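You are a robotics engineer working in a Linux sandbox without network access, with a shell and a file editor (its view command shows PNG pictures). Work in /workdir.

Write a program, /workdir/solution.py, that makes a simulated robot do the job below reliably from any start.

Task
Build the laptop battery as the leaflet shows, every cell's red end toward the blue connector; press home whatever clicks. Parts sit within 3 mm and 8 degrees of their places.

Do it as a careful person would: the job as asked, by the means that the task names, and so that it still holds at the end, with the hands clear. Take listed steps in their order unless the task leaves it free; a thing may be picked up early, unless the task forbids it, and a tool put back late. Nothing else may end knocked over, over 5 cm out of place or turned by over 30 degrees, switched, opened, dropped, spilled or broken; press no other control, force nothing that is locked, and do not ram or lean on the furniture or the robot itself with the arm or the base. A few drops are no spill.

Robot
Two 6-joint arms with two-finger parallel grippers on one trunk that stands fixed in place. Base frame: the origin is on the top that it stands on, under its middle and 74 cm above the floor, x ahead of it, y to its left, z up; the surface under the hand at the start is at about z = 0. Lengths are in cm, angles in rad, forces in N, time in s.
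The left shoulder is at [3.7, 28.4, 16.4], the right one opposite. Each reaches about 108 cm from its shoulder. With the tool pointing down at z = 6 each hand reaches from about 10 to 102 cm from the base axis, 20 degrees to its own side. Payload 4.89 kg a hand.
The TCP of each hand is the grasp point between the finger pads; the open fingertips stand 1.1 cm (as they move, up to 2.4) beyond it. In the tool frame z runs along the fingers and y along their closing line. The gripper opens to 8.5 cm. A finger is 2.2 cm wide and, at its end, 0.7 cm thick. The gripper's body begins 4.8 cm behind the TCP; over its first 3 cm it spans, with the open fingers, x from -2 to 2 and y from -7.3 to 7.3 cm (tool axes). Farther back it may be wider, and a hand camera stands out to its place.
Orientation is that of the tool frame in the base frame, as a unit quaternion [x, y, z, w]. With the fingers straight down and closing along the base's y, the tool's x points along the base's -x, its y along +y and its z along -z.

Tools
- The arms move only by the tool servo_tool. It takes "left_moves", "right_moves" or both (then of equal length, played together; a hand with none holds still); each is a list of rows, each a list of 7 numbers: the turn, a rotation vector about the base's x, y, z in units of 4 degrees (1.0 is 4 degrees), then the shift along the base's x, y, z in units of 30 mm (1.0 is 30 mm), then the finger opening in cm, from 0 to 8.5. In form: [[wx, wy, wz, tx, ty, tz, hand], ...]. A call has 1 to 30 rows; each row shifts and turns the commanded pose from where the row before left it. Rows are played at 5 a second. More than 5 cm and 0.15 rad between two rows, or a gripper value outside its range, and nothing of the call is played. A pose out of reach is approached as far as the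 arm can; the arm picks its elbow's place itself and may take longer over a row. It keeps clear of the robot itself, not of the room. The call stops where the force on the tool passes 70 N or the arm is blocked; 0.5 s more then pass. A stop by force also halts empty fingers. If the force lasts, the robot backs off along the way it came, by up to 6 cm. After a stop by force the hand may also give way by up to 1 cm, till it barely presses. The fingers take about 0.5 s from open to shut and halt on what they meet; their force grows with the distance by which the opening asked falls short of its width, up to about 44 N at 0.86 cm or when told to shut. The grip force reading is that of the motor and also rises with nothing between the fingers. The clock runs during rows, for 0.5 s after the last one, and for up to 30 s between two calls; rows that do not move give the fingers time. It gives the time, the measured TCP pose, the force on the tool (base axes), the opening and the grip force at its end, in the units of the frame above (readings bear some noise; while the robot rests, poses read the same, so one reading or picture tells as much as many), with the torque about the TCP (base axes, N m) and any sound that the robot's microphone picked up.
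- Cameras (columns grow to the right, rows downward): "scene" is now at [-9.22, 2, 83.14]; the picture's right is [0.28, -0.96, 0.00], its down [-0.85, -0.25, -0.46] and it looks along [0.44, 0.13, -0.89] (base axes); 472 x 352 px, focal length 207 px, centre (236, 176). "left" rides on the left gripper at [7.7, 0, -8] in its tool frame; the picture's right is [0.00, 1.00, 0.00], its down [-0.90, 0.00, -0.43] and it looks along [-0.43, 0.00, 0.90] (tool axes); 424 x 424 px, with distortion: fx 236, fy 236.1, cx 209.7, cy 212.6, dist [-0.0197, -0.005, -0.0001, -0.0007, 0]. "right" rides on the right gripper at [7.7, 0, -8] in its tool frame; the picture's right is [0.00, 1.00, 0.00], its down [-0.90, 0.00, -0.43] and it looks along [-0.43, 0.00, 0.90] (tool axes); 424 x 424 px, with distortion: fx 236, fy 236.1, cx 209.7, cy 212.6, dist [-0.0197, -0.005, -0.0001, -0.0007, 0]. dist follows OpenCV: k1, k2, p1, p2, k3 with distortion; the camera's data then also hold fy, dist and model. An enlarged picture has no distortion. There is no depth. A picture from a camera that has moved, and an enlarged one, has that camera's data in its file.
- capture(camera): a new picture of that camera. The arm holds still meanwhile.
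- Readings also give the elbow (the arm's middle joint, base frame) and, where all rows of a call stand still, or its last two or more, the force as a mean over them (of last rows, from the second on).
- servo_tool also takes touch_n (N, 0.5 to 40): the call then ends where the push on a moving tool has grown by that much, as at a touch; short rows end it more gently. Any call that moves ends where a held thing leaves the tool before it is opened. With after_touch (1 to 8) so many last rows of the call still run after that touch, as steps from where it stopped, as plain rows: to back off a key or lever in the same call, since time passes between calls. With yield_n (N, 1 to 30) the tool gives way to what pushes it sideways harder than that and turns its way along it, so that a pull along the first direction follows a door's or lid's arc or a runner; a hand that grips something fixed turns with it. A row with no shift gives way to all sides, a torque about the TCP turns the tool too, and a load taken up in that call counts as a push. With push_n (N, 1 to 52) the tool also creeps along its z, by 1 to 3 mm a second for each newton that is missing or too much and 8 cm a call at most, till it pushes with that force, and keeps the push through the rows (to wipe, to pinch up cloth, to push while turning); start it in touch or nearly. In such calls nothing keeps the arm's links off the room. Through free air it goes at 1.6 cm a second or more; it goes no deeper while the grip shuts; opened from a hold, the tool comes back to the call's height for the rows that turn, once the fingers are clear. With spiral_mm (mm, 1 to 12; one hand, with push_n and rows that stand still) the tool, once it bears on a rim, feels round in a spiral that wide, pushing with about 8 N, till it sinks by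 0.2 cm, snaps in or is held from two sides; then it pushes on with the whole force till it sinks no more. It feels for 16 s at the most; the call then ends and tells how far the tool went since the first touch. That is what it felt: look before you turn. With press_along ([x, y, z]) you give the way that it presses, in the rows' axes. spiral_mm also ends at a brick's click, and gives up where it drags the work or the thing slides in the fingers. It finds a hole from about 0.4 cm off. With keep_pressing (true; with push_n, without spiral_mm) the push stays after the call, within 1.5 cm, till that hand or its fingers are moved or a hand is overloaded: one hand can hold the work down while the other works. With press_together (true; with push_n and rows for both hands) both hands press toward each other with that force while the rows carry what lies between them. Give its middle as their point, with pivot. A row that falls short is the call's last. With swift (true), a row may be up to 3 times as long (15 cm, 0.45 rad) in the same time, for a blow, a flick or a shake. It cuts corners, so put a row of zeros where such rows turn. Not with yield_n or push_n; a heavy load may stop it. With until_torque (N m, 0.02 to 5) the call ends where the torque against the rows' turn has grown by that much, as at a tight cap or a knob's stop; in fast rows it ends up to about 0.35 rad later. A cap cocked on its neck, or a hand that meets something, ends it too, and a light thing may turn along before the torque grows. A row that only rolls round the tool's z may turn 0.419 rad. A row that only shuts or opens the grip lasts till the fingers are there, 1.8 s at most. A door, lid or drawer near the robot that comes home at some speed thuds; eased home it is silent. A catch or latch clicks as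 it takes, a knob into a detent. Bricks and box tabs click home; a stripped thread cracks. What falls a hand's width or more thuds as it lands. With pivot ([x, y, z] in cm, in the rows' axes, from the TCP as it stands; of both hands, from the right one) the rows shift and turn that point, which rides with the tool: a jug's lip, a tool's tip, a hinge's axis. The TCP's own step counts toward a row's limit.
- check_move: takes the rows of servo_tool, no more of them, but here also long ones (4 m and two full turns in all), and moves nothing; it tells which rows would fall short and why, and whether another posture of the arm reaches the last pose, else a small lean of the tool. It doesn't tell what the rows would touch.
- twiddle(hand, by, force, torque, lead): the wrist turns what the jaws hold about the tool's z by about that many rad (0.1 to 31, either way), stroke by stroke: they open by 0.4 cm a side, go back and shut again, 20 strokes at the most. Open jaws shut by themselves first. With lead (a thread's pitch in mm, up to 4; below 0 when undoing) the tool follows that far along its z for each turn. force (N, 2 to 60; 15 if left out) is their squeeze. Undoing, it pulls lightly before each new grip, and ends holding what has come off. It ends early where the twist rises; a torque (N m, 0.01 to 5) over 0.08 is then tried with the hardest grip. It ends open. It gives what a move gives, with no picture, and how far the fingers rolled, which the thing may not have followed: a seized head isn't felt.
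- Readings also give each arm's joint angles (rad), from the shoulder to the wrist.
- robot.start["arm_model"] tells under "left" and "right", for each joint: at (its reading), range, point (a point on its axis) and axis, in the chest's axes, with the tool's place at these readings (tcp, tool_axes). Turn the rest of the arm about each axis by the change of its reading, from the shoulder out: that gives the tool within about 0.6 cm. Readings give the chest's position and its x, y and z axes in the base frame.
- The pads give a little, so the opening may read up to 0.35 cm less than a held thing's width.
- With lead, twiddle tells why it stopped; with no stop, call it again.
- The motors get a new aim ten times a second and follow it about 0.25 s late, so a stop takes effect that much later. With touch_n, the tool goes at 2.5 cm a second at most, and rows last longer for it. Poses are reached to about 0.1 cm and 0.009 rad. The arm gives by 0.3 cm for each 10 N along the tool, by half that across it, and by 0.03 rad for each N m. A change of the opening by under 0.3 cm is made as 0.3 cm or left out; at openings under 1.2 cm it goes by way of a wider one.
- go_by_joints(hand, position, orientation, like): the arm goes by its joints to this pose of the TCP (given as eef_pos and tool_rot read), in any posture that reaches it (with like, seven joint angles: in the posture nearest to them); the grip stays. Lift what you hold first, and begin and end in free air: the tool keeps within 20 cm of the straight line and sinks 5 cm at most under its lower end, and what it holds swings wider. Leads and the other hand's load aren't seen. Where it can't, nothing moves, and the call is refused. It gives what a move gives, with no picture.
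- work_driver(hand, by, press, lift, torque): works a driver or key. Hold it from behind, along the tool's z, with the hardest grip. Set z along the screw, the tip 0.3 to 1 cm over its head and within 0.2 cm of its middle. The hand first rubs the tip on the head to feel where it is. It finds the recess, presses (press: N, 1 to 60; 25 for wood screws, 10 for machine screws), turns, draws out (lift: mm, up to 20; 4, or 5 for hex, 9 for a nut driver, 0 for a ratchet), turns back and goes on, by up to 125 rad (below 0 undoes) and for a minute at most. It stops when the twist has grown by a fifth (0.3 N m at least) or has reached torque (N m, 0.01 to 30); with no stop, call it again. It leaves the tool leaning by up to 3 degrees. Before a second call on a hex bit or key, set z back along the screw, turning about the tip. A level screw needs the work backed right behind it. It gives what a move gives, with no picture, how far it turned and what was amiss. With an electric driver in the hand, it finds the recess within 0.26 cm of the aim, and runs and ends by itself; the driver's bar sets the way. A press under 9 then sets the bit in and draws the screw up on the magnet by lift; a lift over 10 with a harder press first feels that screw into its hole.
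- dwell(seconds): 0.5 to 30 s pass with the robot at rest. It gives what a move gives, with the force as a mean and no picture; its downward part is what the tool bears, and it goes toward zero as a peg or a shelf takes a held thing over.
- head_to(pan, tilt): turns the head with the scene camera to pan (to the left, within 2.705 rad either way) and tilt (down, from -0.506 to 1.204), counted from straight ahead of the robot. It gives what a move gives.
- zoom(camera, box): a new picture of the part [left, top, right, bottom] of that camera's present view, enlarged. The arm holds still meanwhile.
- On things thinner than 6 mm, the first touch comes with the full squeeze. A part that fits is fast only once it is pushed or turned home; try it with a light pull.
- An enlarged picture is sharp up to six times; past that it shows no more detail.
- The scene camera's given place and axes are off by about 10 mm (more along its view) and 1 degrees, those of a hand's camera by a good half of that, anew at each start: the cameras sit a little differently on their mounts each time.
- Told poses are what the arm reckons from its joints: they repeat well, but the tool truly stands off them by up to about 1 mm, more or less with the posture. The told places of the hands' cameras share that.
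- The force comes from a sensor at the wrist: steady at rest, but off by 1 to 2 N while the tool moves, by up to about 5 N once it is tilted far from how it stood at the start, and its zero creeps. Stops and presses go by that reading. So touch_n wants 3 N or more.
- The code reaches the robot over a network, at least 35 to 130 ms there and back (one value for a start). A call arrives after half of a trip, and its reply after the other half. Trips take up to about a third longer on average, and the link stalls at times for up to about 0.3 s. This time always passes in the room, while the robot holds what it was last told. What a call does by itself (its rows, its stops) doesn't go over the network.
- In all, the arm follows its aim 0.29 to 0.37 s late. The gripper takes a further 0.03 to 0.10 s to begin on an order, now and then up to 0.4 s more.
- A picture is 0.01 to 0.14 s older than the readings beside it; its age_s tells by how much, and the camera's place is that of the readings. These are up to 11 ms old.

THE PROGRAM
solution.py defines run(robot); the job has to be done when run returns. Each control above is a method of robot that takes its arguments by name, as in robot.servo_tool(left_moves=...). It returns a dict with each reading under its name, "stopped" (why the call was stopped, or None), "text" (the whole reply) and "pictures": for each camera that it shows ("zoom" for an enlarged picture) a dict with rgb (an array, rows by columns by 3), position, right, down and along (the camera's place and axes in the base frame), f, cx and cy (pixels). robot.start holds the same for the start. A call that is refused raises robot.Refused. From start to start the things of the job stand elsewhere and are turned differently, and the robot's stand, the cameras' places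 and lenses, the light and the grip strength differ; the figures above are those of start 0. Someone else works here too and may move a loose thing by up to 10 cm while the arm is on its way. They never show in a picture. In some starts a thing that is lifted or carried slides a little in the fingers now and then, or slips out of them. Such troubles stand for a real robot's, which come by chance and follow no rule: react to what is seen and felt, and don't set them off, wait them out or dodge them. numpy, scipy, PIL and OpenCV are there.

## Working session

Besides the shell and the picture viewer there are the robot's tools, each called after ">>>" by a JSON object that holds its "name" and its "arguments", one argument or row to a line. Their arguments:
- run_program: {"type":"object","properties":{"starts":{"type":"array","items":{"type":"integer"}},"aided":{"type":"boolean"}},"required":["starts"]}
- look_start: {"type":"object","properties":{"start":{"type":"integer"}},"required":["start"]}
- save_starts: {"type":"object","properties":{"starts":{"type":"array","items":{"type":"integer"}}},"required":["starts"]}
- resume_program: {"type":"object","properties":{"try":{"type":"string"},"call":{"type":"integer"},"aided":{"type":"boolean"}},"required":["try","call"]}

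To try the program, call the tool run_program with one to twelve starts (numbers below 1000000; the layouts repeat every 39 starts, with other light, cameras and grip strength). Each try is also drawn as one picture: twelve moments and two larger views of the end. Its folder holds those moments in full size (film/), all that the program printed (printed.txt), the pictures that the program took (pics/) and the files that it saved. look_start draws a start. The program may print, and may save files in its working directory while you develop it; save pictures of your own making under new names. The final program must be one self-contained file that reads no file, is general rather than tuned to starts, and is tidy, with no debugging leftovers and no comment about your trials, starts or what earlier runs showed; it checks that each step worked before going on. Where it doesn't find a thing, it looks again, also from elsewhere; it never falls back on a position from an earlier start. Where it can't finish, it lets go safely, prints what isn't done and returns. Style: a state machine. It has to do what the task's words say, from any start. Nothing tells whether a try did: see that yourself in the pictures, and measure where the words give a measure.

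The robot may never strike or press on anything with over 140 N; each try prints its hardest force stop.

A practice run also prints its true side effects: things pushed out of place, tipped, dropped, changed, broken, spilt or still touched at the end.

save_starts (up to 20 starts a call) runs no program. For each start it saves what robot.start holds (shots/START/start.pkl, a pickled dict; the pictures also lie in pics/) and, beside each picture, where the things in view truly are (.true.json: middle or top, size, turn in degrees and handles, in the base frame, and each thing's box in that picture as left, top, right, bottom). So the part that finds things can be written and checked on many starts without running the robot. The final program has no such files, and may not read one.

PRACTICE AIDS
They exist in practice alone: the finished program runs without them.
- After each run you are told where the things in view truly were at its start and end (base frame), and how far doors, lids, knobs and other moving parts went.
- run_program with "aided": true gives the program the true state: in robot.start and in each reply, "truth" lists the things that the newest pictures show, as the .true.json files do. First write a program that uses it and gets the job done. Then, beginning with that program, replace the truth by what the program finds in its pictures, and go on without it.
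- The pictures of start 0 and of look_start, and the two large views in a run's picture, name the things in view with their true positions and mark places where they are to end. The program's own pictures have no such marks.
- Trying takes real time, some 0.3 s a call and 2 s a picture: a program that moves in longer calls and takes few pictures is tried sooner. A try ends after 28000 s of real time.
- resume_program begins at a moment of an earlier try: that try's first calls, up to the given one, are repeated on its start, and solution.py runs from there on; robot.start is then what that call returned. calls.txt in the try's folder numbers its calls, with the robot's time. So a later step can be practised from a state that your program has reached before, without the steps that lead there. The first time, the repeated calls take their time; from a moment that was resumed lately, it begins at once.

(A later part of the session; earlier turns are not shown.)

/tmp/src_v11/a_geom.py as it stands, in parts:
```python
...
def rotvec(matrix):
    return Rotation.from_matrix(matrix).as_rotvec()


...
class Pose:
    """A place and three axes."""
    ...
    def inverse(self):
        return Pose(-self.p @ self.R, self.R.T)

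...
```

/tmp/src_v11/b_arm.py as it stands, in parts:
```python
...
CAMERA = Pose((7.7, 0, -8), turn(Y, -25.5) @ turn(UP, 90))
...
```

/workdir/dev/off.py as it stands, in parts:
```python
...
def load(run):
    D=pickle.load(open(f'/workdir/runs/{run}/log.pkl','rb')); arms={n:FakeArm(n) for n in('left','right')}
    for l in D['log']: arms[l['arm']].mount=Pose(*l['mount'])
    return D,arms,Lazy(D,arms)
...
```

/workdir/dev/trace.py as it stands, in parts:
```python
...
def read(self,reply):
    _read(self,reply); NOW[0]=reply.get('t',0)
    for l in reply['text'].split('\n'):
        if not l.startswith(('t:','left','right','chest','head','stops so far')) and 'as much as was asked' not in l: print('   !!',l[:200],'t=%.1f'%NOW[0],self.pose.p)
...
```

```bash
cd /workdir && sed -n '/\[take_stock\]/,/\[sound\]/p' runs/059_start256/trace.txt | cut -c1-900; sed -n '/examine.* cell \[/,$p' runs/059_start256/trace.txt | cut -c1-190 | head -230
```

```text
[take_stock] t=51 call=54 
   take_in v19 {'plate': 3, 'cell': 6, ' fuse': 1, 'board': 1, 'clamp': 2, 'shell': 1}
   take_in v21 {'cell': 6, ' fuse': 1, 'board': 1, 'shell': 1}
   take_in v22 {'cell': 6}
   take_in v23 {'cell': 6}
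   take_in v24 {'cell': 2}
   take_in v25 {'cell': 1}
   leaflet [45.95  4.21  0.05] 43.0 clutter [array([ 31.15, -47.25,   2.05])] offset [0.01 0.07 0.02]
   plate [ 23.2 -11.9   1.8] 88; ector [33.  -9.6  1.6] 90; clamp [ 31.5 -12.5   2. ] -82; plate [ 23.2 -23.4   1.8] 89; plate [ 23.2 -19.6   1.8] 89; plate [ 23.3 -15.8   1.8] 89; clamp [ 31.5 -22.9   2. ] -85; clamp [ 31.5 -17.7   2. ] -100; shell [39.6  9.4  2. ] 89;  fuse [ 50.5 -20.    0.4] 3; board [21.9  6.   2. ] 90; cell [17.6 29.4  1.9] 83; cell [31.8 21.9  2.1] 38; cell [36.8 35.4  2.1] 139; cell [40.5 25.   1.9] -61; cell [18.5 37.2  1.8] -120
[sound] t=60 call=68 
[examine] t=361 call=316 cell [-7.75  0.85]
   recognise cell v[85, 86] #179 sup 0.80 [31.83 21.89  1.95] y38.9 t0.0 R2[-0. -0.  1.] T[31.8, 21.9, 1.9] y39 t26
   take_in v85 {}
   plan left fit cost 0.0 open 2.90 roll 52 z[-0. -0. -1.] 1.0s
[pick] t=369 call=326 
   #181 cell v[87] sup 0.77 [31.8  21.87  1.95] y38.9 t0.0 d[-0.03 -0.01 -0.  ] w[-0.  0.  0.] T[31.8, 21.9, 1.9] y39 t26
   take w 0.00 (1.80) F [-2.7  0.  15.5]
pick: the fingers missed the cell
[recover] t=380 call=333 
   feel (20,) free left [0.03 0.02 0.02] F [-0.4 -0.3 -0.4] w 0.6 
[examine] t=384 call=336 cell [-7.75  0.85]
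   shell v88 [29.83  5.52  1.05] y-90.00 d[0.02 0.02] [29.8, 5.5, 2.2]
   recognise cell v[90, 91] #199 sup 0.83 [40.53 24.97  1.96] y-61.4 t0.0 R2[-0.  0.  1.] T[40.5, 25.0, 1.9] y-62 t0
   take_in v90 {}
   #201 per shell v[90, 91] sup 0.00 [39.57  5.41  2.  ] y-90.2 t0.6 d[0. 0. 0.] w[0. 0. 0.] T[39.5, 5.5, 1.8] y-90 t0
   plan left fit cost 0.0 open 2.90 roll -55 z[-0.  0. -1.] 0.8s
[pick] t=393 call=349 
   #202 cell v[92] sup 0.76 [40.52 25.    1.96] y-61.6 t0.0 d[-0.02  0.03 -0.  ] w[ 0.   0.  -0.1] T[40.5, 25.0, 1.9] y-62 t0
   take w 0.00 (1.80) F [-0.4  1.3 13.4]
pick: the fingers missed the cell
[recover] t=402 call=354 
   feel (20,) free left [0.09 0.02 0.01] F [ 0.2 -0.3 -0.1] w 0.6 
[examine] t=406 call=357 cell [-7.75  0.85]
   shell v93 [29.81  5.51  1.05] y-90.07 d[ 0.01 -0.02] [29.8, 5.5, 2.2]
   recognise cell v[95, 96] #222 sup 0.78 [ 8.95 -2.18  0.95] y-114.3 t0.0 R2[ 0. -0.  1.] T[8.9, -2.2, 0.9] y-114 t137
   take_in v95 {}
   plan left move cost 17.7 open 7.60 roll 35 z[-0.31  0.14 -0.94] 7.9s
[pick] t=420 call=370 
   #224 cell v[97] sup 0.35 [ 8.96 -2.16  0.95] y-114.4 t0.0 d[ 0.01  0.02 -0.  ] w[ 0. -0. -0.] T[8.9, -2.2, 0.9] y-114 t137
   take w 0.00 (6.50) F [0.1 0.4 0.9]
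pick: the fingers missed the cell
[recover] t=437 call=375 
   feel (20,) free left [-0.03 -0.04  0.02] F [-0.6  0.4  0.3] w 0.6 
[examine] t=441 call=377 cell [-7.75  0.85]
   shell v98 [29.82  5.53  1.05] y-90.00 d[-0.02  0.01] [29.8, 5.5, 2.2]
   recognise cell v[100, 101] #243 sup 0.86 [17.64 29.4   1.95] y82.9 t0.0 R2[-0.  0.  1.] T[17.6, 29.4, 1.9] y83 t0
   take_in v100 {}
   plan left move cost 12.7 open 2.90 roll -51 z[ 0.07  0.53 -0.85] 4.9s
[pick] t=450 call=402 
   #246 cell v[102] sup 0.87 [17.66 29.38  1.94] y82.8 t0.0 d[ 0.02 -0.02 -0.  ] w[ 0.  -0.  -0.2] T[17.6, 29.4, 1.9] y83 t0
   take w 0.00 (1.80) F [ 0.2  0.4 18.4]
pick: the fingers missed the cell
[recover] t=466 call=409 
   feel (20,) free left [-0.03  0.01  0.  ] F [ 0.7  0.8 -1. ] w 0.6 
[examine] t=470 call=412 cell [-7.75  0.85]
   shell v103 [29.82  5.55  1.05] y-90.03 d[-0.02 -0.  ] [29.8, 5.5, 2.2]
   recognise cell v[105, 106] #264 sup 0.87 [36.81 35.39  1.93] y140.1 t0.0 R2[0. 0. 1.] T[36.8, 35.4, 1.9] y140 t0
   take_in v105 {}
   plan left fit cost 0.0 open 2.90 roll -52 z[-0.  0. -1.] 0.9s
[pick] t=486 call=429 
   #266 cell v[107] sup 0.81 [36.86 35.38  1.93] y139.9 t0.0 d[ 0.05 -0.01 -0.  ] w[ 0.   0.  -0.2] T[36.8, 35.4, 1.9] y140 t0
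   take w 0.00 (1.80) F [-1.1  1.4 13.2]
pick: the fingers missed the cell
[recover] t=494 call=434 
   !! stopped in row 1 (left hand): the held thing left the tool; the commanded pose is now the measured one t=495.1 [36.91 35.46  4.57]
recover: the part slipped out of the fingers
[recover] t=495 call=435 
   feel (20,) free left [-0.04 -0.03  0.06] F [-0.3  0.5  0.1] w 0.6 
[examine] t=499 call=437 cell [-7.75  0.85]
   shell v108 [29.82  5.53  1.05] y-90.03 d[ 0.02 -0.  ] [29.8, 5.5, 2.2]
   recognise cell v[110, 111] #285 sup 0.80 [18.55 37.27  1.95] y-122.2 t0.0 R2[ 0. -0.  1.] T[18.5, 37.3, 1.9] y-122 t0
   take_in v110 {}
   plan left move cost 19.0 open 7.10 roll -28 z[-0.5   0.31 -0.81] 3.1s
[pick] t=513 call=468 
   #288 cell v[112] sup 0.84 [18.56 37.3   1.95] y-121.9 t0.0 d[ 0.01  0.03 -0.  ] w[-0.   0.   0.3] T[18.5, 37.3, 1.9] y-122 t0
   take w 0.00 (6.50) F [0.2 0.8 1.5]
pick: the fingers missed the cell
[recover] t=528 call=475 
   feel (20,) free left [-0.06  0.02  0.02] F [0.  1.5 0.1] w 0.6 
[examine] t=532 call=477 cell [-7.75  0.85]
   shell v113 [29.82  5.54  1.05] y-90.00 d[-0.01  0.  ] [29.8, 5.5, 2.2]
   recognise cell v[115, 116] #306 sup 0.83 [31.73 22.1   1.94] y38.8 t0.0 R2[-0. -0.  1.] T[31.7, 22.1, 1.9] y39 t36
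   take_in v115 {}
   plan left fit cost 0.4 open 2.90 roll 51 z[-0. -0. -1.] 1.0s
[pick] t=540 call=490 
   #308 cell v[117] sup 0.74 [31.71 22.09  1.94] y38.9 t0.0 d[-0.02 -0.01  0.  ] w[-0.   0.   0.1] T[31.7, 22.1, 1.9] y39 t36
   take w 0.00 (1.80) F [-3.2 -1.8 15.9]
pick: the fingers missed the cell
[recover] t=548 call=495 
   feel (20,) free left [-0.06  0.04  0.03] F [-0.6 -0.3  0.2] w 0.6 
[examine] t=553 call=498 cell [-7.75  0.85]
   shell v118 [29.82  5.54  1.05] y-89.96 d[ 0. -0.] [29.8, 5.5, 2.2]
   recognise cell v[120, 121] #328 sup 0.86 [40.83 25.17  1.95] y-61.5 t0.0 R2[-0.  0.  1.] T[40.8, 25.2, 1.9] y-62 t23
   take_in v120 {}
   #330 per shell v[120, 121] sup 0.07 [40.11 10.2   2.26] y88.8 t3.4 d[0.53 0.82 0.27] w[ 3.3 -0.7 -1. ] T[39.5, 5.5, 1.8] y-90 t0
   plan left fit cost 0.4 open 2.90 roll -55 z[-0.  0. -1.] 0.7s
[pick] t=564 call=513 
   #331 cell v[122] sup 0.76 [40.84 25.18  1.95] y-61.6 t0.0 d[0.01 0.01 0.  ] w[ 0.   0.  -0.1] T[40.8, 25.2, 1.9] y-62 t23
   take w 0.00 (1.80) F [-0.6  2.  12.9]
pick: the fingers missed the cell
[recover] t=573 call=518 
   feel (20,) free left [ 0.17 -0.06  0.03] F [-0.6  0.3 -0.3] w 0.6 
[examine] t=577 call=521 cell [-7.75  0.85]
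   shell v123 [29.82  5.52  1.05] y-90.00 d[0.02 0.01] [29.8, 5.5, 2.2]
   recognise cell v[125, 126] #348 sup 0.00 [ 8.96 -2.16  0.95] y-114.4 t0.0 R2[ 0. -0.  1.] T[4.7, -3.3, 0.9] y-126 t176
[miss] t=593 call=535 
The cell is not where it was expected.
[search] t=593 call=535 cell [-7.75  0.85]
   take_in v127 {'cell': 1}
   take_in v128 {}
   NEW v128 cell [ 4.63 -3.26  0.92] T[4.7, -3.3, 0.9] y-126 t176
[examine] t=612 call=547 cell [-7.75  0.85]
   recognise cell v[129, 130] #361 sup 0.80 [ 4.67 -3.32  0.96] y-126.5 t0.0 R2[0. 0. 1.] T[4.7, -3.3, 0.9] y-126 t176
   take_in v129 {}
   plan left move cost 20.9 open 7.60 roll 21 z[-0.53  0.39 -0.75] 6.5s
[pick] t=628 call=558 
   #363 cell v[131] sup 0.78 [ 4.73 -3.29  0.96] y-126.2 t0.0 d[ 0.07  0.03 -0.01] w[ 0.  -0.   0.3] T[4.7, -3.3, 0.9] y-126 t176
   take w 0.00 (6.50) F [ 5.8  1.  10.6]
pick: the fingers missed the cell
[recover] t=646 call=565 
   !! stopped in row 1 (left hand): the held thing left the tool; the commanded pose is now the measured one t=647.0 [ 6.37 -4.37  2.49]
recover: the part slipped out of the fingers
[recover] t=647 call=566 
   feel (20,) free left [ 0.    0.   -0.01] F [0.1 1.2 0.3] w 0.6 
[examine] t=650 call=568 cell [-7.75  0.85]
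   shell v132 [29.81  5.54  1.05] y-90.14 d[-0.02 -0.01] [29.8, 5.5, 2.2]
   recognise cell v[134, 135] #383 sup 0.56 [ 4.23 -3.5   0.96] y-126.9 t0.0 R2[-0. -0.  1.] T[4.2, -3.5, 0.9] y-126 t180
   take_in v134 {}
   plan left move cost 20.9 open 7.60 roll -158 z[-0.52  0.39 -0.75] 5.4s
[pick] t=666 call=583 
   #385 cell v[136] sup 0.86 [ 4.14 -3.43  0.96] y-125.9 t0.0 d[-0.1   0.06 -0.  ] w[-0. -0.  1.] T[4.2, -3.5, 0.9] y-127 t180
   take w 0.00 (6.50) F [11.6 -0.6 13. ]
pick: the fingers missed the cell
[recover] t=680 call=588 
   feel (20,) free left [-0.02  0.03 -0.01] F [-0.2  1.5  0.4] w 0.6 
[examine] t=684 call=591 cell [-7.75  0.85]
   shell v137 [29.81  5.54  1.05] y-90.00 d[0. 0.] [29.8, 5.5, 2.2]
   recognise cell v[139, 140] #403 sup 0.86 [17.64 29.35  1.95] y83.2 t0.0 R2[-0.  0.  1.] T[17.6, 29.4, 1.9] y83 t0
   take_in v139 {}
   plan left fit cost 2.1 open 2.90 roll -83 z[-0.23  0.2  -0.95] 1.9s
[pick] t=702 call=607 
   #405 cell v[141] sup 0.76 [17.68 29.32  1.95] y83.2 t0.0 d[ 0.04 -0.03 -0.  ] w[ 0. -0.  0.] T[17.6, 29.4, 1.9] y83 t0
   take w 0.00 (1.80) F [ 1.1 -0.2 11.3]
pick: the fingers missed the cell
[recover] t=716 call=614 
   !! stopped in row 1 (left hand): the held thing left the tool; the commanded pose is now the measured one t=717.2 [18.42 28.83  4.54]
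recover: the part slipped out of the fingers
[recover] t=717 call=615 
   !! heard: thud t=721.0 [20.07 27.62  6.98]
   feel (20,) free left [-0.07  0.03  0.02] F [-0.3  0.2  0. ] w 0.6 
[examine] t=721 call=617 cell [-7.75  0.85]
   shell v142 [29.81  5.53  1.05] y-90.07 d[0.01 0.  ] [29.8, 5.5, 2.2]
   recognise cell v[144, 145] #425 sup 0.88 [37.04 35.65  1.96] y139.9 t0.1 R2[ 0. -0.  1.] T[37.0, 35.6, 1.9] y140 t20
   take_in v144 {}
   plan left fit cost 0.0 open 2.90 roll 126 z[-0.  0. -1.] 1.2s
[pick] t=734 call=632 
   #427 cell v[146] sup 0.73 [37.03 35.59  1.96] y140.1 t0.0 d[-0.01 -0.06  0.  ] w[-0.  -0.   0.2] T[37.0, 35.6, 1.9] y140 t20
   take w 0.00 (1.80) F [-2.1  1.  12.3]
pick: the fingers missed the cell
[recover] t=748 call=639 
   feel (20,) free left [-0.03 -0.01  0.02] F [-0.1  0.1  0. ] w 0.6 
[examine] t=752 call=642 cell [-7.75  0.85]
   shell v147 [29.83  5.51  1.05] y-90.07 d[0.02 0.02] [29.8, 5.5, 2.2]
   recognise cell v[149, 150] #447 sup 0.79 [18.09 38.84  1.96] y-123.2 t0.0 R2[ 0. -0.  1.] T[18.0, 38.8, 1.9] y-123 t22
   take_in v149 {}
   plan left move cost 19.0 open 7.60 roll -31 z[-0.49  0.32 -0.81] 6.7s
[pick] t=772 call=679 
   #449 cell v[151] sup 0.82 [18.11 38.85  1.95] y-122.8 t0.1 d[ 0.02  0.01 -0.  ] w[-0.   0.   0.4] T[18.0, 38.8, 1.9] y-123 t22
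   take w 0.00 (6.50) F [0.  1.5 0.8]
pick: the fingers missed the cell
[recover] t=786 call=684 
   feel (20,) free left [ 0.01 -0.08 -0.05] F [-0.9  1.   0.4] w 0.6 
[examine] t=789 call=686 cell [-7.75  0.85]
   shell v152 [29.81  5.54  1.05] y-90.03 d[-0.03 -0.02] [29.8, 5.5, 2.2]
   recognise cell v[154, 155] #467 sup 0.81 [31.67 22.18  1.94] y41.0 t0.0 R2[-0. -0.  1.] T[31.7, 22.2, 1.9] y41 t45
   take_in v154 {}
   plan left fit cost 0.4 open 2.90 roll 54 z[-0. -0. -1.] 0.9s
[pick] t=799 call=700 
   #469 cell v[156] sup 0.77 [31.67 22.19  1.94] y41.0 t0.1 d[-0.  0. -0.] w[-0.  0. -0.] T[31.7, 22.2, 1.9] y41 t45
   take w 0.00 (1.80) F [-1.  -1.7 14.3]
pick: the fingers missed the cell
[recover] t=807 call=705 
   feel (20,) free left [-0.09 -0.02  0.01] F [-1.   0.2 -0.1] w 0.68 
[examine] t=811 call=708 cell [-7.75  0.85]
   shell v157 [29.8   5.53  1.05] y-90.03 d[ 0.01 -0.01] [29.8, 5.5, 2.2]
   recognise cell v[159, 160] #489 sup 0.84 [41.15 25.33  1.97] y-61.5 t0.0 R2[0. 0. 1.] T[41.1, 25.3, 1.9] y-62 t45
   take_in v159 {}
   #491 per shell v[159, 160] sup 0.00 [39.58  9.39  1.99] y89.8 t0.6 d[0. 0. 0.] w[0. 0. 0.] T[39.5, 5.5, 1.8] y-90 t0
   plan left fit cost 0.4 open 2.90 roll -56 z[ 0.  0. -1.] 0.8s
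[pick] t=820 call=722 
   #492 cell v[161] sup 0.78 [41.15 25.34  1.96] y-61.6 t0.0 d[-0.    0.01 -0.  ] w[ 0.   0.  -0.1] T[41.1, 25.3, 1.9] y-62 t45
   take w 0.00 (1.80) F [ 0.   0.1 13.3]
pick: the fingers missed the cell
[recover] t=830 call=727 
   feel (20,) free left [-0.01  0.04  0.  ] F [ 0.1 -0.2  0.5] w 0.6 
[examine] t=834 call=730 cell [-7.75  0.85]
   shell v162 [29.82  5.54  1.05] y-90.03 d[-0.01  0.02] [29.8, 5.5, 2.2]
   recognise cell v[164, 165] #509 sup 0.00 [17.68 29.32  1.95] y83.2 t0.0 R2[-0.  0.  1.] T[16.4, 41.7, 0.9] y-122 t152
[miss] t=845 call=742 
The cell is not where it was expected.
[search] t=845 call=742 cell [-7.75  0.85]
   take_in v166 {'ector': -1}
   NEW v166 cell [16.58 41.9   0.65] T[16.4, 41.7, 0.9] y-122 t152
   NEW v166 connector [ 7.48 20.79  0.65] T[33.1, -9.3, 1.6] y20 t90
[examine] t=849 call=745 cell [-7.75  0.85]
   recognise cell v[167, 168] #522 sup 0.59 [16.43 41.63  0.98] y-122.5 t0.0 R2[0. 0. 1.] T[16.4, 41.7, 0.9] y-122 t152
   take_in v167 {'ector': -1}
   #523 cell v[167, 168] sup 0.00 [18.11 38.85  1.95] y-122.8 t0.1 d[0. 0. 0.] w[0. 0. 0.] T[16.4, 41.7, 0.9] y-122 t152
   plan left None 0.7s
   recognise cell v[169, 170] #533 sup 0.77 [16.44 41.69  0.99] y-122.2 t0.0 R2[0. 0. 1.] T[16.4, 41.7, 0.9] y-122 t152
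   take_in v169 {'ector': -1}
   #535 cell v[169, 170] sup 0.00 [18.11 38.85  1.95] y-122.8 t0.1 d[0. 0. 0.] w[0. 0. 0.] T[16.4, 41.7, 0.9] y-122 t152
   plan right None 3.2s
[clear_way] t=888 call=795 
[examine] t=888 call=795 cell [-7.75  0.85]
   recognise cell v[171, 172] #544 sup 0.55 [16.44 41.66  0.98] y-123.1 t0.0 R2[ 0. -0.  1.] T[16.4, 41.7, 0.9] y-122 t152
   take_in v171 {'ector': -1}
   #545 cell v[171, 172] sup 0.43 [16.63 41.63  1.22] y-111.9 t17.4 d[-1.47  2.77 -0.73] w[-2.4 17.2  9.6] T[16.4, 41.7, 0.9] y-122 t152
   plan left None 0.8s
   recognise cell v[173, 174] #555 sup 0.75 [16.47 41.68  0.98] y-122.3 t0.1 R2[ 0. -0.  1.] T[16.4, 41.7, 0.9] y-122 t152
   take_in v173 {'ector': -1}
   #557 cell v[173, 174] sup 0.00 [18.11 38.85  1.95] y-122.8 t0.1 d[0. 0. 0.] w[0. 0. 0.] T[16.4, 41.7, 0.9] y-122 t152
   plan right None 4.4s
[clear_way] t=932 call=838 
[examine] t=932 call=838 cell [-7.75  0.85]
   recognise cell v[175, 176] #568 sup 0.06 [17.39 39.95  2.53] y-127.6 t5.5 R2[0.1 0.  1. ] T[16.4, 41.7, 0.9] y-122 t152
[miss] t=955 call=854 
The cell is not where it was expected.
[search] t=955 call=854 cell [-7.75  0.85]
   take_in v177 {'cell': 1, 'ector': -1}
   take_in v178 {'cell': 1, 'ector': -1, 'clamp': -1}
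   NEW v178 cell clamp [14.28 44.27  1.05] T[31.5, -12.5, 2.0] y-82 t0
   take_in v179 {'cell': 1, 'ector': -3, 'clamp': -1}
   NEW v179 connector [10.7  23.69  0.65] T[33.1, -9.3, 1.6] y20 t90
   NEW v179 connector [11.7  21.36  0.65] T[33.1, -9.3, 1.6] y20 t90
   take_in v180 {'cell': 1, 'ector': -3, 'clamp': -1}
   take_in v181 {'cell': 1, 'ector': -3, 'clamp': -1}
   take_in v182 {'cell': 1, 'ector': -3, 'clamp': -1}
   take_in v183 {'cell': 1, 'ector': -3, 'clamp': -1}
   take_in v184 {'cell': 1, 'ector': -3, 'clamp': -1}
```

View /workdir/runs/059_start256/film.png

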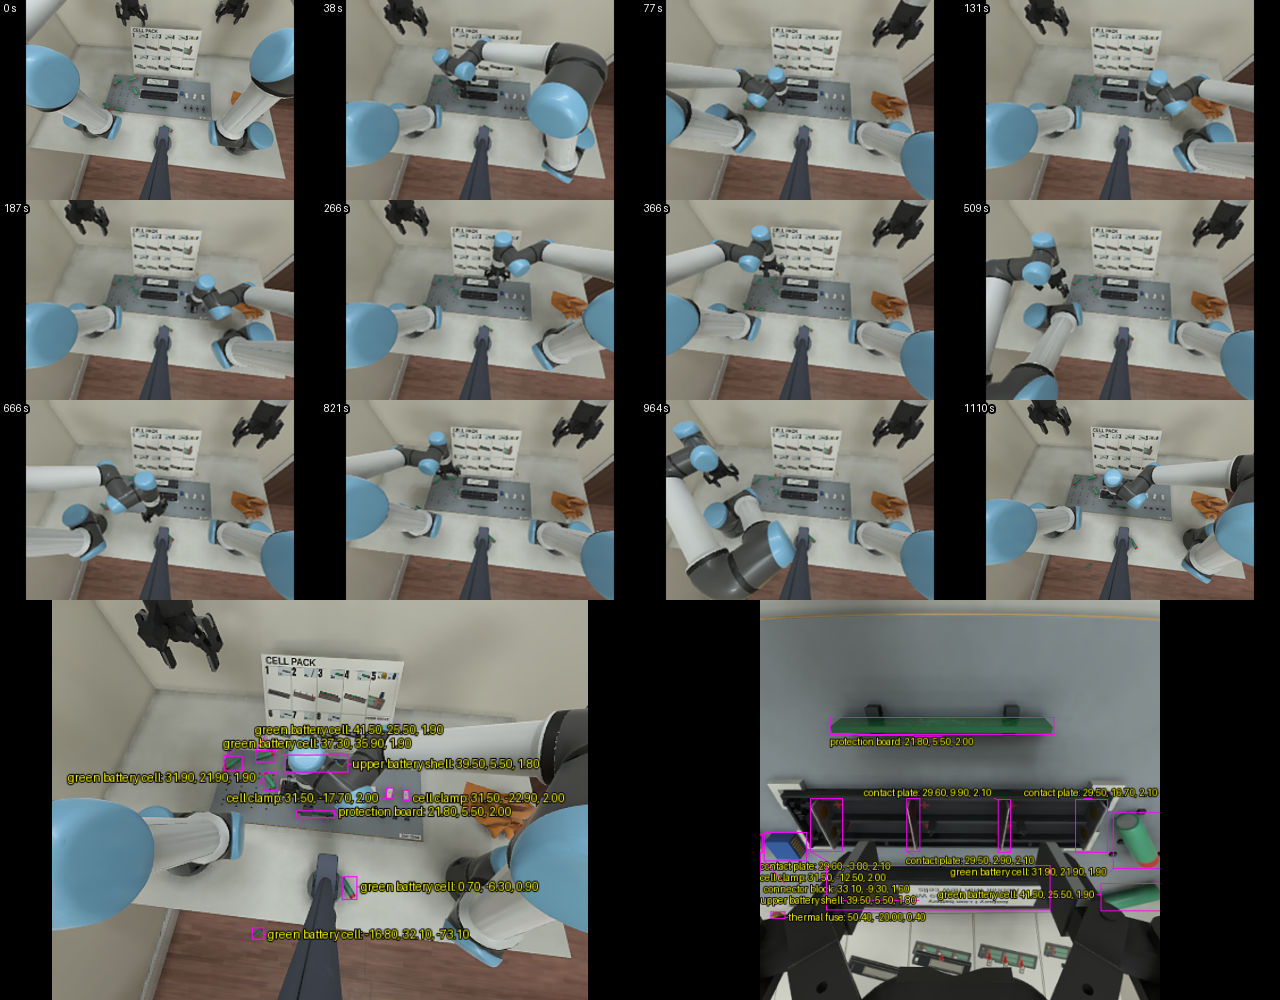

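```bash
cd /workdir && head -40 runs/059_start256/trace.txt | cut -c1-200; grep -n "def take(self" -A24 src/g_task.py; grep -h "trim\|mount" runs/059_*/trace.txt; ls runs/059_start256; sed -n 324,337p runs/059_start256/calls.txt
```

```text
[survey] t=0 call=0 
[calibrate] t=5 call=5 
   mount left [6, 6, 6, 6, 6, 6, 6] rms 0.007 [29.82  5.52  1.05] y-89.96
   mount right [6, 6, 6, 6, 6, 6, 6] rms 0.010 [29.81  5.45  1.03] y-90.18
[take_stock] t=51 call=54 
   take_in v19 {'plate': 3, 'cell': 6, ' fuse': 1, 'board': 1, 'clamp': 2, 'shell': 1}
   take_in v21 {'cell': 6, ' fuse': 1, 'board': 1, 'shell': 1}
   take_in v22 {'cell': 6}
   take_in v23 {'cell': 6}
   take_in v24 {'cell': 2}
   take_in v25 {'cell': 1}
   leaflet [45.95  4.21  0.05] 43.0 clutter [array([ 31.15, -47.25,   2.05])] offset [0.01 0.07 0.02]
   plate [ 23.2 -11.9   1.8] 88; ector [33.  -9.6  1.6] 90; clamp [ 31.5 -12.5   2. ] -82; plate [ 23.2 -23.4   1.8] 89; plate [ 23.2 -19.6   1.8] 89; plate [ 23.3 -15.8   1.8] 89; clamp [ 31.5 -22.9 
[sound] t=60 call=68 
   feel (5,) free left [-0.07  0.   -0.04] F [-0.2 -0.1  1.2] w 0.0 
   feel (5,) touch left [-0.05  0.   -0.01] F [-0.2 -0.1  1. ] w 0.0 
   feel (5,) touch left [-0.02 -0.02 -0.01] F [0.4 0.2 0.4] w 0.0 
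   feel (5,) touch left [ 0.06 -0.    0.67] F [-0.1  0.4  0.2] w 0.0 
   trim right [0.   0.   0.03]
[examine] t=101 call=88 contact plate [-11.18  -0.25]
   shell v26 [29.81  5.5   1.05] y-89.96 d[ 0.02 -0.01] [29.8, 5.5, 2.2]
   recognise act plate v[28, 29, 30] #30 sup 0.75 [ 23.3  -12.     1.97] y89.8 t0.0 R2[-0.  0.  1.] T[23.3, -12.0, 1.9] y-90 t0
   take_in v28 {'cell': 1}
   plan right fit cost 0.0 open 5.60 roll 52 z[-0. -0. -1.] 2.6s
[pick] t=121 call=108 
   #31 act plate v[31] sup 0.75 [ 23.29 -12.     1.97] y89.6 t0.0 d[-0.01 -0.   -0.  ] w[-0.  -0.  -0.2] T[23.3, -12.0, 1.9] y-90 t0
   take w 4.56 (4.60) F [ 0.2  0.9 -0.2]
[insert] t=139 call=117 
   #33 act plate v[32] sup 0.75 [29.67 16.55  4.52] y90.0 t2.6 d[ 0.02 -0.    0.01] w[ 0.1  2.6 -0.1] T[29.6, 16.6, 4.5] y-90 t0
   #34 act plate v[32] sup 0.64 [29.67 16.57  4.44] y90.0 t4.9 d[0.   0.   0.09] w[ 0.2  4.9 -0.2] T[29.6, 16.6, 4.5] y-90 t0
   HOLD act plate truth-expected (tool axes) [-0.01  0.03  0.08] tilt 0; taken [ 0.02 -0.04  0.04]
   feel (5,) free left [ 0.01 -0.1   0.06] F [-0.2  0.3 -0.3] w 4.56  in shell [0.1  0.02 1.36] turn [ 0.   -0.16 -0.2 ]
   feel (4,) touch left [0.01 0.02 0.25] F [-0.1  0.5  0.4] w 4.56  in shell [-0.02  0.02 -0.01] turn [ 0.   -0.16 -0.2 ]
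[press] t=156 call=128 
   heights [] snapped False
[check] t=156 call=128 
   shell v33 [29.81  5.51  1.05] y-90.03 d[-0.01  0.  ] [29.8, 5.5, 2.2]
   #37 act plate v[35] sup 0.96 [29.55 16.72  2.15] y90.3 t0.0 d[ 0.03  0.02 -0.  ] w[0.  0.  0.3] T[29.5, 16.7, 2.1] y-90 t0
[examine] t=164 call=137 contact plate [-4.32 -0.25]
   recognise act plate v[36, 37, 38] #55 sup 0.73 [ 23.29 -15.79   1.98] y89.8 t0.0 R2[-0.  0.  1.] T[23.3, -15.8, 1.9] y-90 t0
272:    def take(self, grip):
273-        """Comes down from over the part, shuts the fingers on it, and notes where it sits in them."""
274-        arm, kind = self.arm, grip.kind
275-        arm.move(grip.tool.shifted(2.2 * grip.way_out), step=1.0)
276-        if grip.grounded:
277-            touched = arm.feel(grip.tool.raised(-0.25), 4, fast_for=1.5)
278-        else:
279-            touched = arm.feel(grip.tool, 5, step=0.25, fast_for=1.0)
280-        if touched and arm.pose.p[2] - grip.tool.p[2] > (0.4 if grip.grounded else 0.2):
281-            raise Trouble("the fingers met something on the way to the %s" % kind.name)
282-        middle = arm.pose.local(grip.part_pose.p) * (1, 0, 1)
283-        if touched and grip.grounded:
284-            middle[2] = fingertip(grip.width) - kind.boundary(grip.part_pose.R[2])
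285-            arm.play([arm.aim.raised(-0.06)])
286-        arm.set_fingers(grip.width - 0.6 if grip.purpose == "pass" else 0)
287-        self.bench.sighted = self.bench.sighted and np.linalg.norm(arm.force[:2]) < 3
288-        if not arm.has(grip):
289-            raise Trouble("the fingers missed the %s" % kind.name)
290-        grip.held = Pose(middle, grip.held.R)
291-
292-    def check_hold(self):
293-        """Sees whether the part has slid down in the fingers, or is held elsewhere than by its middle."""
294-        arm, grip = self.arm, self.arm.grip
295-        if not arm.has(grip):
296-            raise Trouble("the %s is no longer in the fingers" % grip.kind.name)
   mount left [6, 6, 6, 6, 6, 6, 6] rms 0.011 [34.77 20.52  1.12] y-90.04
   mount right [6, 6, 6, 6, 6, 6, 6] rms 0.013 [34.91 20.44  1.04] y-90.13
   trim left [0.   0.   0.08]
   trim right [0.   0.   0.07]
   mount left [6, 6, 6, 6, 6, 6, 6] rms 0.018 [34.75 15.61  1.14] y-89.81
   mount right [6, 6, 6, 6, 6, 6, 6] rms 0.010 [34.93 15.53  0.98] y-89.98
   trim left [0.  0.  0.1]
   trim right [-0.   -0.   -0.06]
   mount left [6, 6, 6, 6, 6, 6, 6] rms 0.007 [34.79 10.52  1.02] y-90.12
   mount right [6, 6, 6, 6, 6, 6, 6] rms 0.006 [34.85 10.56  0.97] y-89.99
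   trim left [-0.   -0.   -0.04]
   trim right [0.   0.   0.01]
   mount left [6, 6, 6, 6, 6, 6, 6] rms 0.013 [29.83  5.55  1.02] y-89.98
   mount right [6, 6, 6, 6, 6, 6, 6] rms 0.007 [29.88  5.51  0.96] y-89.93
   trim left [0.   0.   0.04]
   trim right [0. 0. 0.]
   mount left [6, 6, 6, 6, 6, 6, 6] rms 0.016 [34.71 10.45  1.14] y-90.21
   mount right [6, 6, 6, 6, 6, 6, 6] rms 0.015 [34.79 10.65  0.97] y-89.97
   trim left [0.   0.   0.12]
   trim right [-0.   -0.   -0.04]
   mount left [6, 6, 6, 6, 6, 6, 6] rms 0.013 [29.83  5.51  1.04] y-90.10
   mount right [6, 6, 6, 6, 6, 6, 6] rms 0.013 [29.88  5.45  0.97] y-90.02
   trim left [-0.   -0.   -0.02]
   trim right [-0.   -0.   -0.03]
   mount left [6, 6, 6, 6, 6, 6, 6] rms 0.012 [29.81  5.54  1.08] y-90.05
   mount right [6, 6, 6, 6, 6, 6, 6] rms 0.011 [29.94  5.48  0.95] y-89.96
   trim left [0.   0.   0.03]
   trim right [-0.   -0.   -0.03]
   mount left [6, 6, 6, 6, 6, 6, 6] rms 0.011 [29.85  5.54  1.03] y-89.93
   mount right [6, 6, 6, 6, 6, 6, 6] rms 0.011 [29.76  5.47  0.92] y-90.01
   trim left [-0.   -0.   -0.05]
   trim right [-0.   -0.   -0.03]
   mount left [6, 6, 6, 6, 6, 6, 6] rms 0.007 [29.82  5.52  1.05] y-89.96
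   mount right [6, 6, 6, 6, 6, 6, 6] rms 0.010 [29.81  5.45  1.03] y-90.18
   trim right [0.   0.   0.03]
   mount left [6, 6, 6, 6, 6, 6, 6] rms 0.010 [34.86 10.52  1.03] y-89.95
   mount right [6, 6, 6, 6, 6, 6, 6] rms 0.008 [34.74 10.45  0.99] y-89.98
   trim left [-0.   -0.   -0.04]
   trim right [0.   0.   0.03]
   mount left [6, 6, 6, 6, 6, 6, 6] rms 0.008 [34.77  5.53  1.01] y-90.03
   mount right [6, 6, 6, 6, 6, 6, 6] rms 0.009 [34.76  5.45  0.98] y-90.00
   trim left [-0.   -0.   -0.01]
   trim right [0.   0.   0.03]
   mount left [6, 6, 6, 6, 6, 6, 6] rms 0.011 [34.81 10.53  1.07] y-90.00
   mount right [6, 6, 6, 6, 6, 6, 6] rms 0.011 [34.76 10.42  1.01] y-90.05
   trim left [0.   0.   0.02]
   trim right [0.   0.   0.03]
calls.txt
film
film.png
log.pkl
pics
printed.txt
solution.py
trace.txt
324 369.1 s servo_tool
325 369.2 s zoom
326 370.2 s check_move
327 372.2 s servo_tool
328 372.3 s zoom
329 373.8 s servo_tool
330 374.8 s servo_tool
331 375.9 s servo_tool
332 378.3 s servo_tool
333 379.9 s servo_tool
334 380.8 s servo_tool
335 382.0 s servo_tool
336 384.2 s servo_tool
337 384.4 s check_move
```

```bash
cd /workdir && cat > /tmp/b1.py <<'EOF'
exec(open('/workdir/dev/off.py').read())
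for run in sys.argv[1:]:
    D=pickle.load(open(f'/workdir/runs/{run}/log.pkl','rb'))
    for n in('left','right'):
        L=[l for l in D['log'] if l['arm']==n]
        B=np.array([l['bias'] for l in L]); l=L[-1]
        print(run,n,'mount p',l['mount'][0],'rot',np.degrees(rotvec(l['mount'][1])),'bias mean',B.mean(0),'sd',B.std(0))
        if run.endswith('256') and n=='left':
            for l in L[:22]: print('   ',l['tag'],l['tool'][0],l['tool'][1][:,2],l['tool'][1][:,0],'bias',l['bias'],'in tool',l['bias']@l['tool'][1])
EOF
python3 /tmp/b1.py 059_start256 059_start255 059_start251; sed -n '/^def solve_mount/,/^def /p' src/d_shell.py
```

```text
059_start256 left mount p [-0.13  0.21 -2.12] rot [ 0.26  0.16 -0.47] bias mean [ 0.18  0.03 -0.63] sd [0.21 0.16 0.07]
    survey [35.94 36.95 42.01] [-0.14  0.   -0.99] [-0.99  0.    0.14] bias [ 0.31 -0.02 -0.65] in tool [-0.39 -0.02  0.61]
    survey [35.94 36.94 42.01] [-0.14  0.   -0.99] [-0.99  0.    0.14] bias [ 0.31 -0.03 -0.65] in tool [-0.39 -0.03  0.61]
    calibrate [29.61  2.29 15.58] [-0.    0.31 -0.95] [-0.   -0.95 -0.31] bias [ 0.04  0.5  -0.49] in tool [-0.32 -0.04  0.62]
    calibrate [30.01 12.86  9.63] [-0.   -0.34 -0.94] [ 0.   -0.94  0.34] bias [ 0.06  0.08 -0.71] in tool [-0.32 -0.06  0.64]
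    calibrate [35.15 14.14 14.2 ] [-0.14 -0.   -0.99] [-0.99 -0.    0.14] bias [ 0.25  0.02 -0.68] in tool [-0.34  0.02  0.64]
    calibrate [35.01  6.11 24.  ] [-0.17 -0.   -0.99] [-0.99 -0.    0.17] bias [ 0.22  0.01 -0.69] in tool [-0.34  0.01  0.64]
    calibrate [34.86 -1.85 14.17] [-0.14 -0.   -0.99] [-0.99  0.    0.14] bias [ 0.23  0.02 -0.64] in tool [-0.31  0.02  0.6 ]
    calibrate [29.78 -1.01  9.85] [-0.01  0.34 -0.94] [0.   0.94 0.34] bias [ 0.02 -0.06 -0.68] in tool [-0.29  0.02  0.62]
    calibrate [30.01 10.09 15.65] [-0.01 -0.31 -0.95] [ 0.    0.95 -0.31] bias [ 0.02 -0.5  -0.49] in tool [-0.32  0.02  0.62]
    take_stock [36.18 33.08 41.82] [-0.14 -0.   -0.99] [-0.99 -0.01  0.14] bias [ 0.27  0.01 -0.68] in tool [-0.36  0.01  0.64]
    take_stock [36.18 33.08 41.82] [-0.14 -0.   -0.99] [-0.99 -0.01  0.14] bias [ 0.27  0.01 -0.68] in tool [-0.36  0.01  0.64]
    search [30.89 23.48 30.03] [-0.14  0.   -0.99] [-0.99  0.    0.14] bias [ 0.25 -0.   -0.67] in tool [-0.34 -0.    0.63]
    search [30.89 23.49 30.03] [-0.14  0.   -0.99] [-0.99  0.    0.14] bias [ 0.25  0.01 -0.67] in tool [-0.34  0.01  0.63]
    search [30.89 23.49 30.03] [-0.14  0.   -0.99] [-0.99  0.    0.14] bias [ 0.25  0.01 -0.67] in tool [-0.34  0.01  0.63]
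    search [30.9  23.49 30.04] [-0.14  0.   -0.99] [-0.99  0.    0.14] bias [ 0.26  0.01 -0.66] in tool [-0.34  0.01  0.62]
    search [30.88 41.53 30.08] [-0.14  0.   -0.99] [-0.99  0.    0.14] bias [ 0.24 -0.01 -0.66] in tool [-0.32 -0.01  0.62]
    search [30.88 41.53 30.08] [-0.14  0.   -0.99] [-0.99  0.    0.14] bias [ 0.24 -0.01 -0.66] in tool [-0.32 -0.01  0.62]
    search [30.88 41.53 30.08] [-0.14  0.   -0.99] [-0.99  0.    0.14] bias [ 0.24 -0.01 -0.66] in tool [-0.32 -0.01  0.62]
    search [30.88 41.53 30.08] [-0.14  0.   -0.99] [-0.99  0.    0.14] bias [ 0.24 -0.01 -0.66] in tool [-0.32 -0.01  0.62]
    examine [37.52 21.88 13.03] [ 0. -0. -1.] [-1. -0. -0.] bias [ 0.33 -0.02 -0.64] in tool [-0.33 -0.01  0.64]
    examine [28.07 21.91  9.31] [-0.05  0.   -1.  ] [-1.    0.    0.05] bias [ 0.31  0.01 -0.64] in tool [-0.34  0.01  0.62]
    pick [31.66 22.03  7.58] [ 0.  0. -1.] [-0.78 -0.63 -0.  ] bias [ 0.26  0.21 -0.61] in tool [-0.33  0.    0.61]
059_start256 right mount p [ 0.09  0.04 -0.35] rot [-0.6  -0.28 -0.16] bias mean [-0.   -0.    0.01] sd [0.02 0.03 0.02]
059_start255 left mount p [-0.04 -0.11  0.11] rot [ 0.31 -0.18  0.22] bias mean [ 0.05 -0.   -0.01] sd [0.02 0.02 0.03]
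059_start255 right mount p [-0.3  -0.11 -1.2 ] rot [-0.03  0.18  0.11] bias mean [ 0.06 -0.02  0.02] sd [0.03 0.02 0.02]
059_start251 left mount p [ 0.61 -0.18 -0.35] rot [-0.1  -0.18  0.09] bias mean [0.01 0.02 0.06] sd [0.02 0.02 0.03]
059_start251 right mount p [0.42 0.25 0.21] rot [-0.7   0.63 -0.06] bias mean [0.02 0.02 0.01] sd [0.02 0.02 0.02]
def solve_mount(arm, sightings, shell):
    """Finds how the camera really sits on the hand, and the shell's pose, from the crosses in several views."""
    def unpack(q):
        return (Pose(q[:3], Rotation.from_rotvec(q[3:6]).as_matrix()),
                Pose(shell.p + q[6:9], turn(UP, q[9]) @ shell.R))

    def misses(q):
        arm.mount, pose = unpack(q)
        seen = [(view.project(pose(CROSSES[i])) - pixel) / view.scale(pose(CROSSES[i]))
                for view, crosses in sightings for i, pixel in crosses.items()]
        return np.concatenate([np.ravel(seen), 0.02 * q[:3], 1.2 * q[3:6]])

    result = least_squares(misses, np.zeros(10), loss="soft_l1", f_scale=0.03, x_scale="jac")
    error = np.sqrt(np.mean(misses(result.x)[:-6] ** 2))
    return unpack(result.x)[1], error


def find_board(views, board):
```

```bash
cd /workdir && cat > /tmp/b2.py <<'EOF'
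exec(open('/workdir/dev/off.py').read())
rows=[]
for f in sorted(glob.glob('/workdir/shots/*/start.pkl'),key=lambda f:int(f.split('/')[-2])):
    S=pickle.load(open(f,'rb')); out=f.split('/')[-2]
    for n in('left','right'):
        T=Pose(S[n+'_eef_pos'],Rotation.from_quat(S[n+'_tool_rot']).as_matrix()); p=S['pictures'][n]
        C=(T@CAMERA).inverse()@Pose(p['position'],np.column_stack([p['right'],p['down'],p['along']]))
        out+='  %s %s rot %s f %.0f'%(n[0],C.p,np.degrees(rotvec(C.R)),p['f']); rows.append([*C.p,*np.degrees(rotvec(C.R))])
    print(out,S['chest position'],S['arm_model']['left']['point'][0])
print(np.mean(rows,0),np.std(rows,0)); print(S.keys(),p.keys())
EOF
python3 /tmp/b2.py; grep -n "CAMERA" src/*.py; sed -n 1,60p src/c_vision.py
```

```text
0  l [-0.02 -0.   -0.03] rot [ 0.08 -0.06 -0.02] f 236  r [ 0.11 -0.05  0.01] rot [ 0.05 -0.05  0.04] f 236 [0.0, -0.01, 16.41] [6.0, 42.0, 0.0]
1  l [ 0.02  0.02 -0.01] rot [ 0.02 -0.04 -0.01] f 236  r [-0.05  0.05  0.07] rot [ 0.03 -0.08 -0.04] f 236 [0.0, 0.0, 16.38] [6.0, 42.0, 0.0]
2  l [ 0.04 -0.01 -0.04] rot [-0.1  -0.03  0.09] f 236  r [-0.05  0.05  0.07] rot [-0.09 -0.02  0.1 ] f 236 [-0.01, -0.0, 16.4] [6.0, 42.0, 0.0]
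3  l [ 0.02  0.08 -0.03] rot [-0.07 -0.05  0.  ] f 236  r [-0.11 -0.04  0.03] rot [-0.01 -0.02  0.04] f 236 [-0.01, -0.0, 16.4] [6.0, 42.0, 0.0]
4  l [ 0.01  0.06 -0.01] rot [ 0.05 -0.07  0.05] f 236  r [-0.09 -0.01  0.06] rot [-0.   -0.02  0.02] f 236 [0.01, -0.01, 16.4] [6.0, 42.0, 0.0]
5  l [ 0.04 -0.01 -0.04] rot [ 0.06 -0.14  0.01] f 236  r [0.01 0.08 0.06] rot [ 0.08 -0.04 -0.04] f 236 [0.02, 0.01, 16.39] [6.0, 42.0, 0.0]
6  l [-0.02  0.   -0.01] rot [-0.03 -0.05  0.08] f 236  r [ 0.01 -0.11  0.02] rot [-0.06 -0.06  0.1 ] f 236 [-0.02, 0.01, 16.38] [6.0, 42.0, 0.0]
7  l [ 0.04 -0.02 -0.03] rot [-0.04 -0.   -0.05] f 236  r [0.04 0.06 0.1 ] rot [-0.02  0.03  0.01] f 236 [-0.0, -0.01, 16.42] [6.0, 42.0, 0.0]
8  l [ 0.02  0.04 -0.01] rot [-0.03  0.02  0.02] f 236  r [-0.1   0.    0.07] rot [-0.01 -0.01 -0.07] f 236 [-0.0, 0.01, 16.41] [6.0, 42.0, 0.0]
9  l [-0.03  0.03 -0.01] rot [-0.01 -0.01 -0.01] f 236  r [ 0.06 -0.07 -0.01] rot [-0.04 -0.    0.01] f 236 [0.0, 0.02, 16.41] [6.0, 42.0, 0.0]
10  l [-0.03 -0.01 -0.04] rot [-0.09 -0.04 -0.01] f 236  r [ 0.09 -0.08  0.02] rot [-0.08 -0.07 -0.01] f 236 [-0.0, -0.01, 16.4] [6.0, 42.0, 0.0]
11  l [-0.02  0.01 -0.04] rot [ 0.03  0.08 -0.  ] f 236  r [ 0.01 -0.09 -0.01] rot [ 0.01 -0.02 -0.02] f 236 [0.0, 0.0, 16.4] [6.0, 42.0, 0.0]
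12  l [-0.02  0.07 -0.  ] rot [ 0.04  0.02 -0.03] f 236  r [-0.09 -0.06  0.03] rot [ 0.03  0.04 -0.08] f 236 [0.01, -0.01, 16.39] [6.0, 42.0, 0.0]
13  l [ 0.05  0.04 -0.01] rot [-0.05 -0.05  0.07] f 236  r [-0.1   0.07  0.09] rot [-0.02  0.02  0.02] f 236 [-0.01, 0.0, 16.4] [6.0, 42.0, 0.0]
14  l [ 0.03  0.02 -0.04] rot [-0.05 -0.06  0.1 ] f 236  r [-0.01  0.05  0.09] rot [-0.06 -0.08 -0.01] f 236 [-0.02, -0.01, 16.4] [6.0, 42.0, 0.0]
15  l [ 0.03  0.04 -0.  ] rot [0.05 0.03 0.03] f 236  r [-0.06  0.01  0.03] rot [ 0.01  0.01 -0.04] f 236 [0.01, 0.0, 16.41] [6.0, 42.0, 0.0]
16  l [-0.03  0.02 -0.04] rot [ 0.15 -0.09  0.03] f 236  r [-0.05 -0.09 -0.01] rot [ 0.11 -0.02  0.05] f 236 [-0.01, -0.01, 16.38] [6.0, 42.0, 0.0]
17  l [ 0.04  0.02 -0.01] rot [-0.01 -0.14 -0.04] f 236  r [-0.01  0.08  0.09] rot [ 0.02 -0.13 -0.04] f 236 [-0.0, 0.0, 16.38] [6.0, 42.0, 0.0]
18  l [0.05 0.03 0.01] rot [-0.1  -0.14  0.01] f 236  r [-0.07 -0.01  0.04] rot [ 0.01 -0.09  0.02] f 236 [-0.01, 0.01, 16.41] [6.0, 42.0, 0.0]
19  l [ 0.07  0.04 -0.02] rot [-0.07 -0.13 -0.03] f 236  r [-0.02  0.03  0.12] rot [-0.06 -0.07  0.05] f 236 [-0.02, -0.01, 16.38] [6.0, 42.0, 0.0]
[-0.01  0.01  0.01 -0.01 -0.04  0.01] [0.05 0.05 0.04 0.06 0.05 0.05]
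dict_keys(['stopped', 'text', 't', 'left_eef_pos', 'left_tool_rot', 'left_wrist_force', 'left_torque', 'left_gripper_width', 'left_grip_force', 'left_joint angles', 'left_elbow', 'right_eef_pos', 'right_tool_rot', 'right_wrist_force', 'right_torque', 'right_gripper_width', 'right_grip_force', 'right_joint angles', 'right_elbow', 'chest position', 'chest axes', 'head pan, tilt', 'pictures', 'arm_model']) dict_keys(['position', 'right', 'down', 'along', 'f', 'cx', 'cy', 'fy', 'dist', 'model', 'age_s', 'rgb'])
src/b_arm.py:9:CAMERA = Pose((7.7, 0, -8), turn(Y, -25.5) @ turn(UP, 90))
src/b_arm.py:86:        self.correct(picture["position"] + self.offset + self.felt - self.pose(CAMERA.p))
src/b_arm.py:325:            x, y, depth = (self.pose @ CAMERA @ self.mount).local(target)
src/g_task.py:13:    return Pose(target - distance * sight - rotation @ CAMERA.p, rotation)
src/g_task.py:111:            eye = goal(CAMERA.p)


# ---------------------------------------------------------------- pictures

HUES = {"red": (3, 20, 0.40), "green": (140, 42, 0.27), "gold": (43, 13, 0.48), "blue": (218, 20, 0.42),
        "orange": (24, 9, 0.60)}


def ramp(values, middle, width):
    return np.clip((values - middle) / width + 0.5, 0, 1)


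class View:
    """One picture with its camera."""

    def __init__(self, picture, arm):
        self.arm = arm
        self.told = Pose(picture["position"] + arm.offset, np.column_stack([picture[k] for k in ("right", "down", "along")]))
        self.f, self.centre = picture["f"], vec(picture["cx"], picture["cy"])
        rgb = cv2.GaussianBlur(picture["rgb"].astype(np.float32) / 255, (0, 0), 0.7)
        if arm.white is None:
            arm.white = self.colour_cast(rgb)
        self.rgb = rgb / arm.white
        self.grey = self.rgb.mean(axis=2)
        self.hue, self.saturation, self.value = cv2.split(cv2.cvtColor(self.rgb, cv2.COLOR_RGB2HSV))
        self.maps, self.blind = {}, np.zeros(self.grey.shape, np.float32)
        self.hide(hand_solids(arm.pose, arm.width)[:FINGER_BOXES], 0.04)

    @staticmethod
    def colour_cast(rgb):
        """The colour of the pale things that fill most of a wide view."""
        pixels = rgb.reshape(-1, 3)
        top = pixels.max(axis=1)
        pale = pixels[(top > np.median(top) * 0.7) & (top < 0.98) & (pixels.min(axis=1) > 0.68 * top)]
        cast = np.mean(pale / pale.mean(axis=1, keepdims=True), axis=0) if len(pale) else np.ones(3)
        return cast.astype(np.float32)

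    @property
    def camera(self):
        return self.told @ self.arm.mount

    def project(self, points):
        q = self.camera.local(points)
        return self.centre + self.f * q[..., :2] / np.maximum(q[..., 2:], 0.1)

    def scale(self, point):
        """Pixels to the cm at a point."""
        return self.f / max(self.camera.local(point)[2], 0.1)

    def rays(self, pixels):
        q = (np.asarray(pixels, float) - self.centre) / self.f
        return np.concatenate([q, np.ones_like(q[..., :1])], axis=-1) @ self.camera.R.T

    def at_height(self, pixels, z):
        rays, origin = self.rays(pixels), self.camera.p
        return origin + rays * ((z - origin[2]) / np.minimum(rays[..., 2:], -0.05))

    def inside(self, pixels, margin=0):
        return np.all((pixels >= margin) & (pixels <= np.array(self.grey.shape[::-1]) - 1 - margin), axis=-1)
```

>>> {"name": "save_starts", "arguments": {
  "starts": [256,390,391,392,393,394,395,396,397,398,399,400,401,402,403,404,405,406,407,408]
}}

```text
shots/256: start.pkl, pics/000_scene.true.json, pics/000_right.true.json, pics/000_left.true.json
shots/390: start.pkl, pics/000_scene.true.json, pics/000_right.true.json, pics/000_left.true.json
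shots/391: start.pkl, pics/000_scene.true.json, pics/000_right.true.json, pics/000_left.true.json
shots/392: start.pkl, pics/000_scene.true.json, pics/000_right.true.json, pics/000_left.true.json
shots/393: start.pkl, pics/000_scene.true.json, pics/000_right.true.json, pics/000_left.true.json
shots/394: start.pkl, pics/000_scene.true.json, pics/000_right.true.json, pics/000_left.true.json
shots/395: start.pkl, pics/000_scene.true.json, pics/000_right.true.json, pics/000_left.true.json
shots/396: start.pkl, pics/000_scene.true.json, pics/000_right.true.json, pics/000_left.true.json
shots/397: start.pkl, pics/000_scene.true.json, pics/000_right.true.json, pics/000_left.true.json
shots/398: start.pkl, pics/000_scene.true.json, pics/000_right.true.json, pics/000_left.true.json
shots/399: start.pkl, pics/000_scene.true.json, pics/000_right.true.json, pics/000_left.true.json
shots/400: start.pkl, pics/000_scene.true.json, pics/000_right.true.json, pics/000_left.true.json
shots/401: start.pkl, pics/000_scene.true.json, pics/000_right.true.json, pics/000_left.true.json
shots/402: start.pkl, pics/000_scene.true.json, pics/000_right.true.json, pics/000_left.true.json
shots/403: start.pkl, pics/000_scene.true.json, pics/000_right.true.json, pics/000_left.true.json
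shots/404: start.pkl, pics/000_scene.true.json, pics/000_right.true.json, pics/000_left.true.json
shots/405: start.pkl, pics/000_scene.true.json, pics/000_right.true.json, pics/000_left.true.json
shots/406: start.pkl, pics/000_scene.true.json, pics/000_right.true.json, pics/000_left.true.json
shots/407: start.pkl, pics/000_scene.true.json, pics/000_right.true.json, pics/000_left.true.json
shots/408: start.pkl, pics/000_scene.true.json, pics/000_right.true.json, pics/000_left.true.json
```

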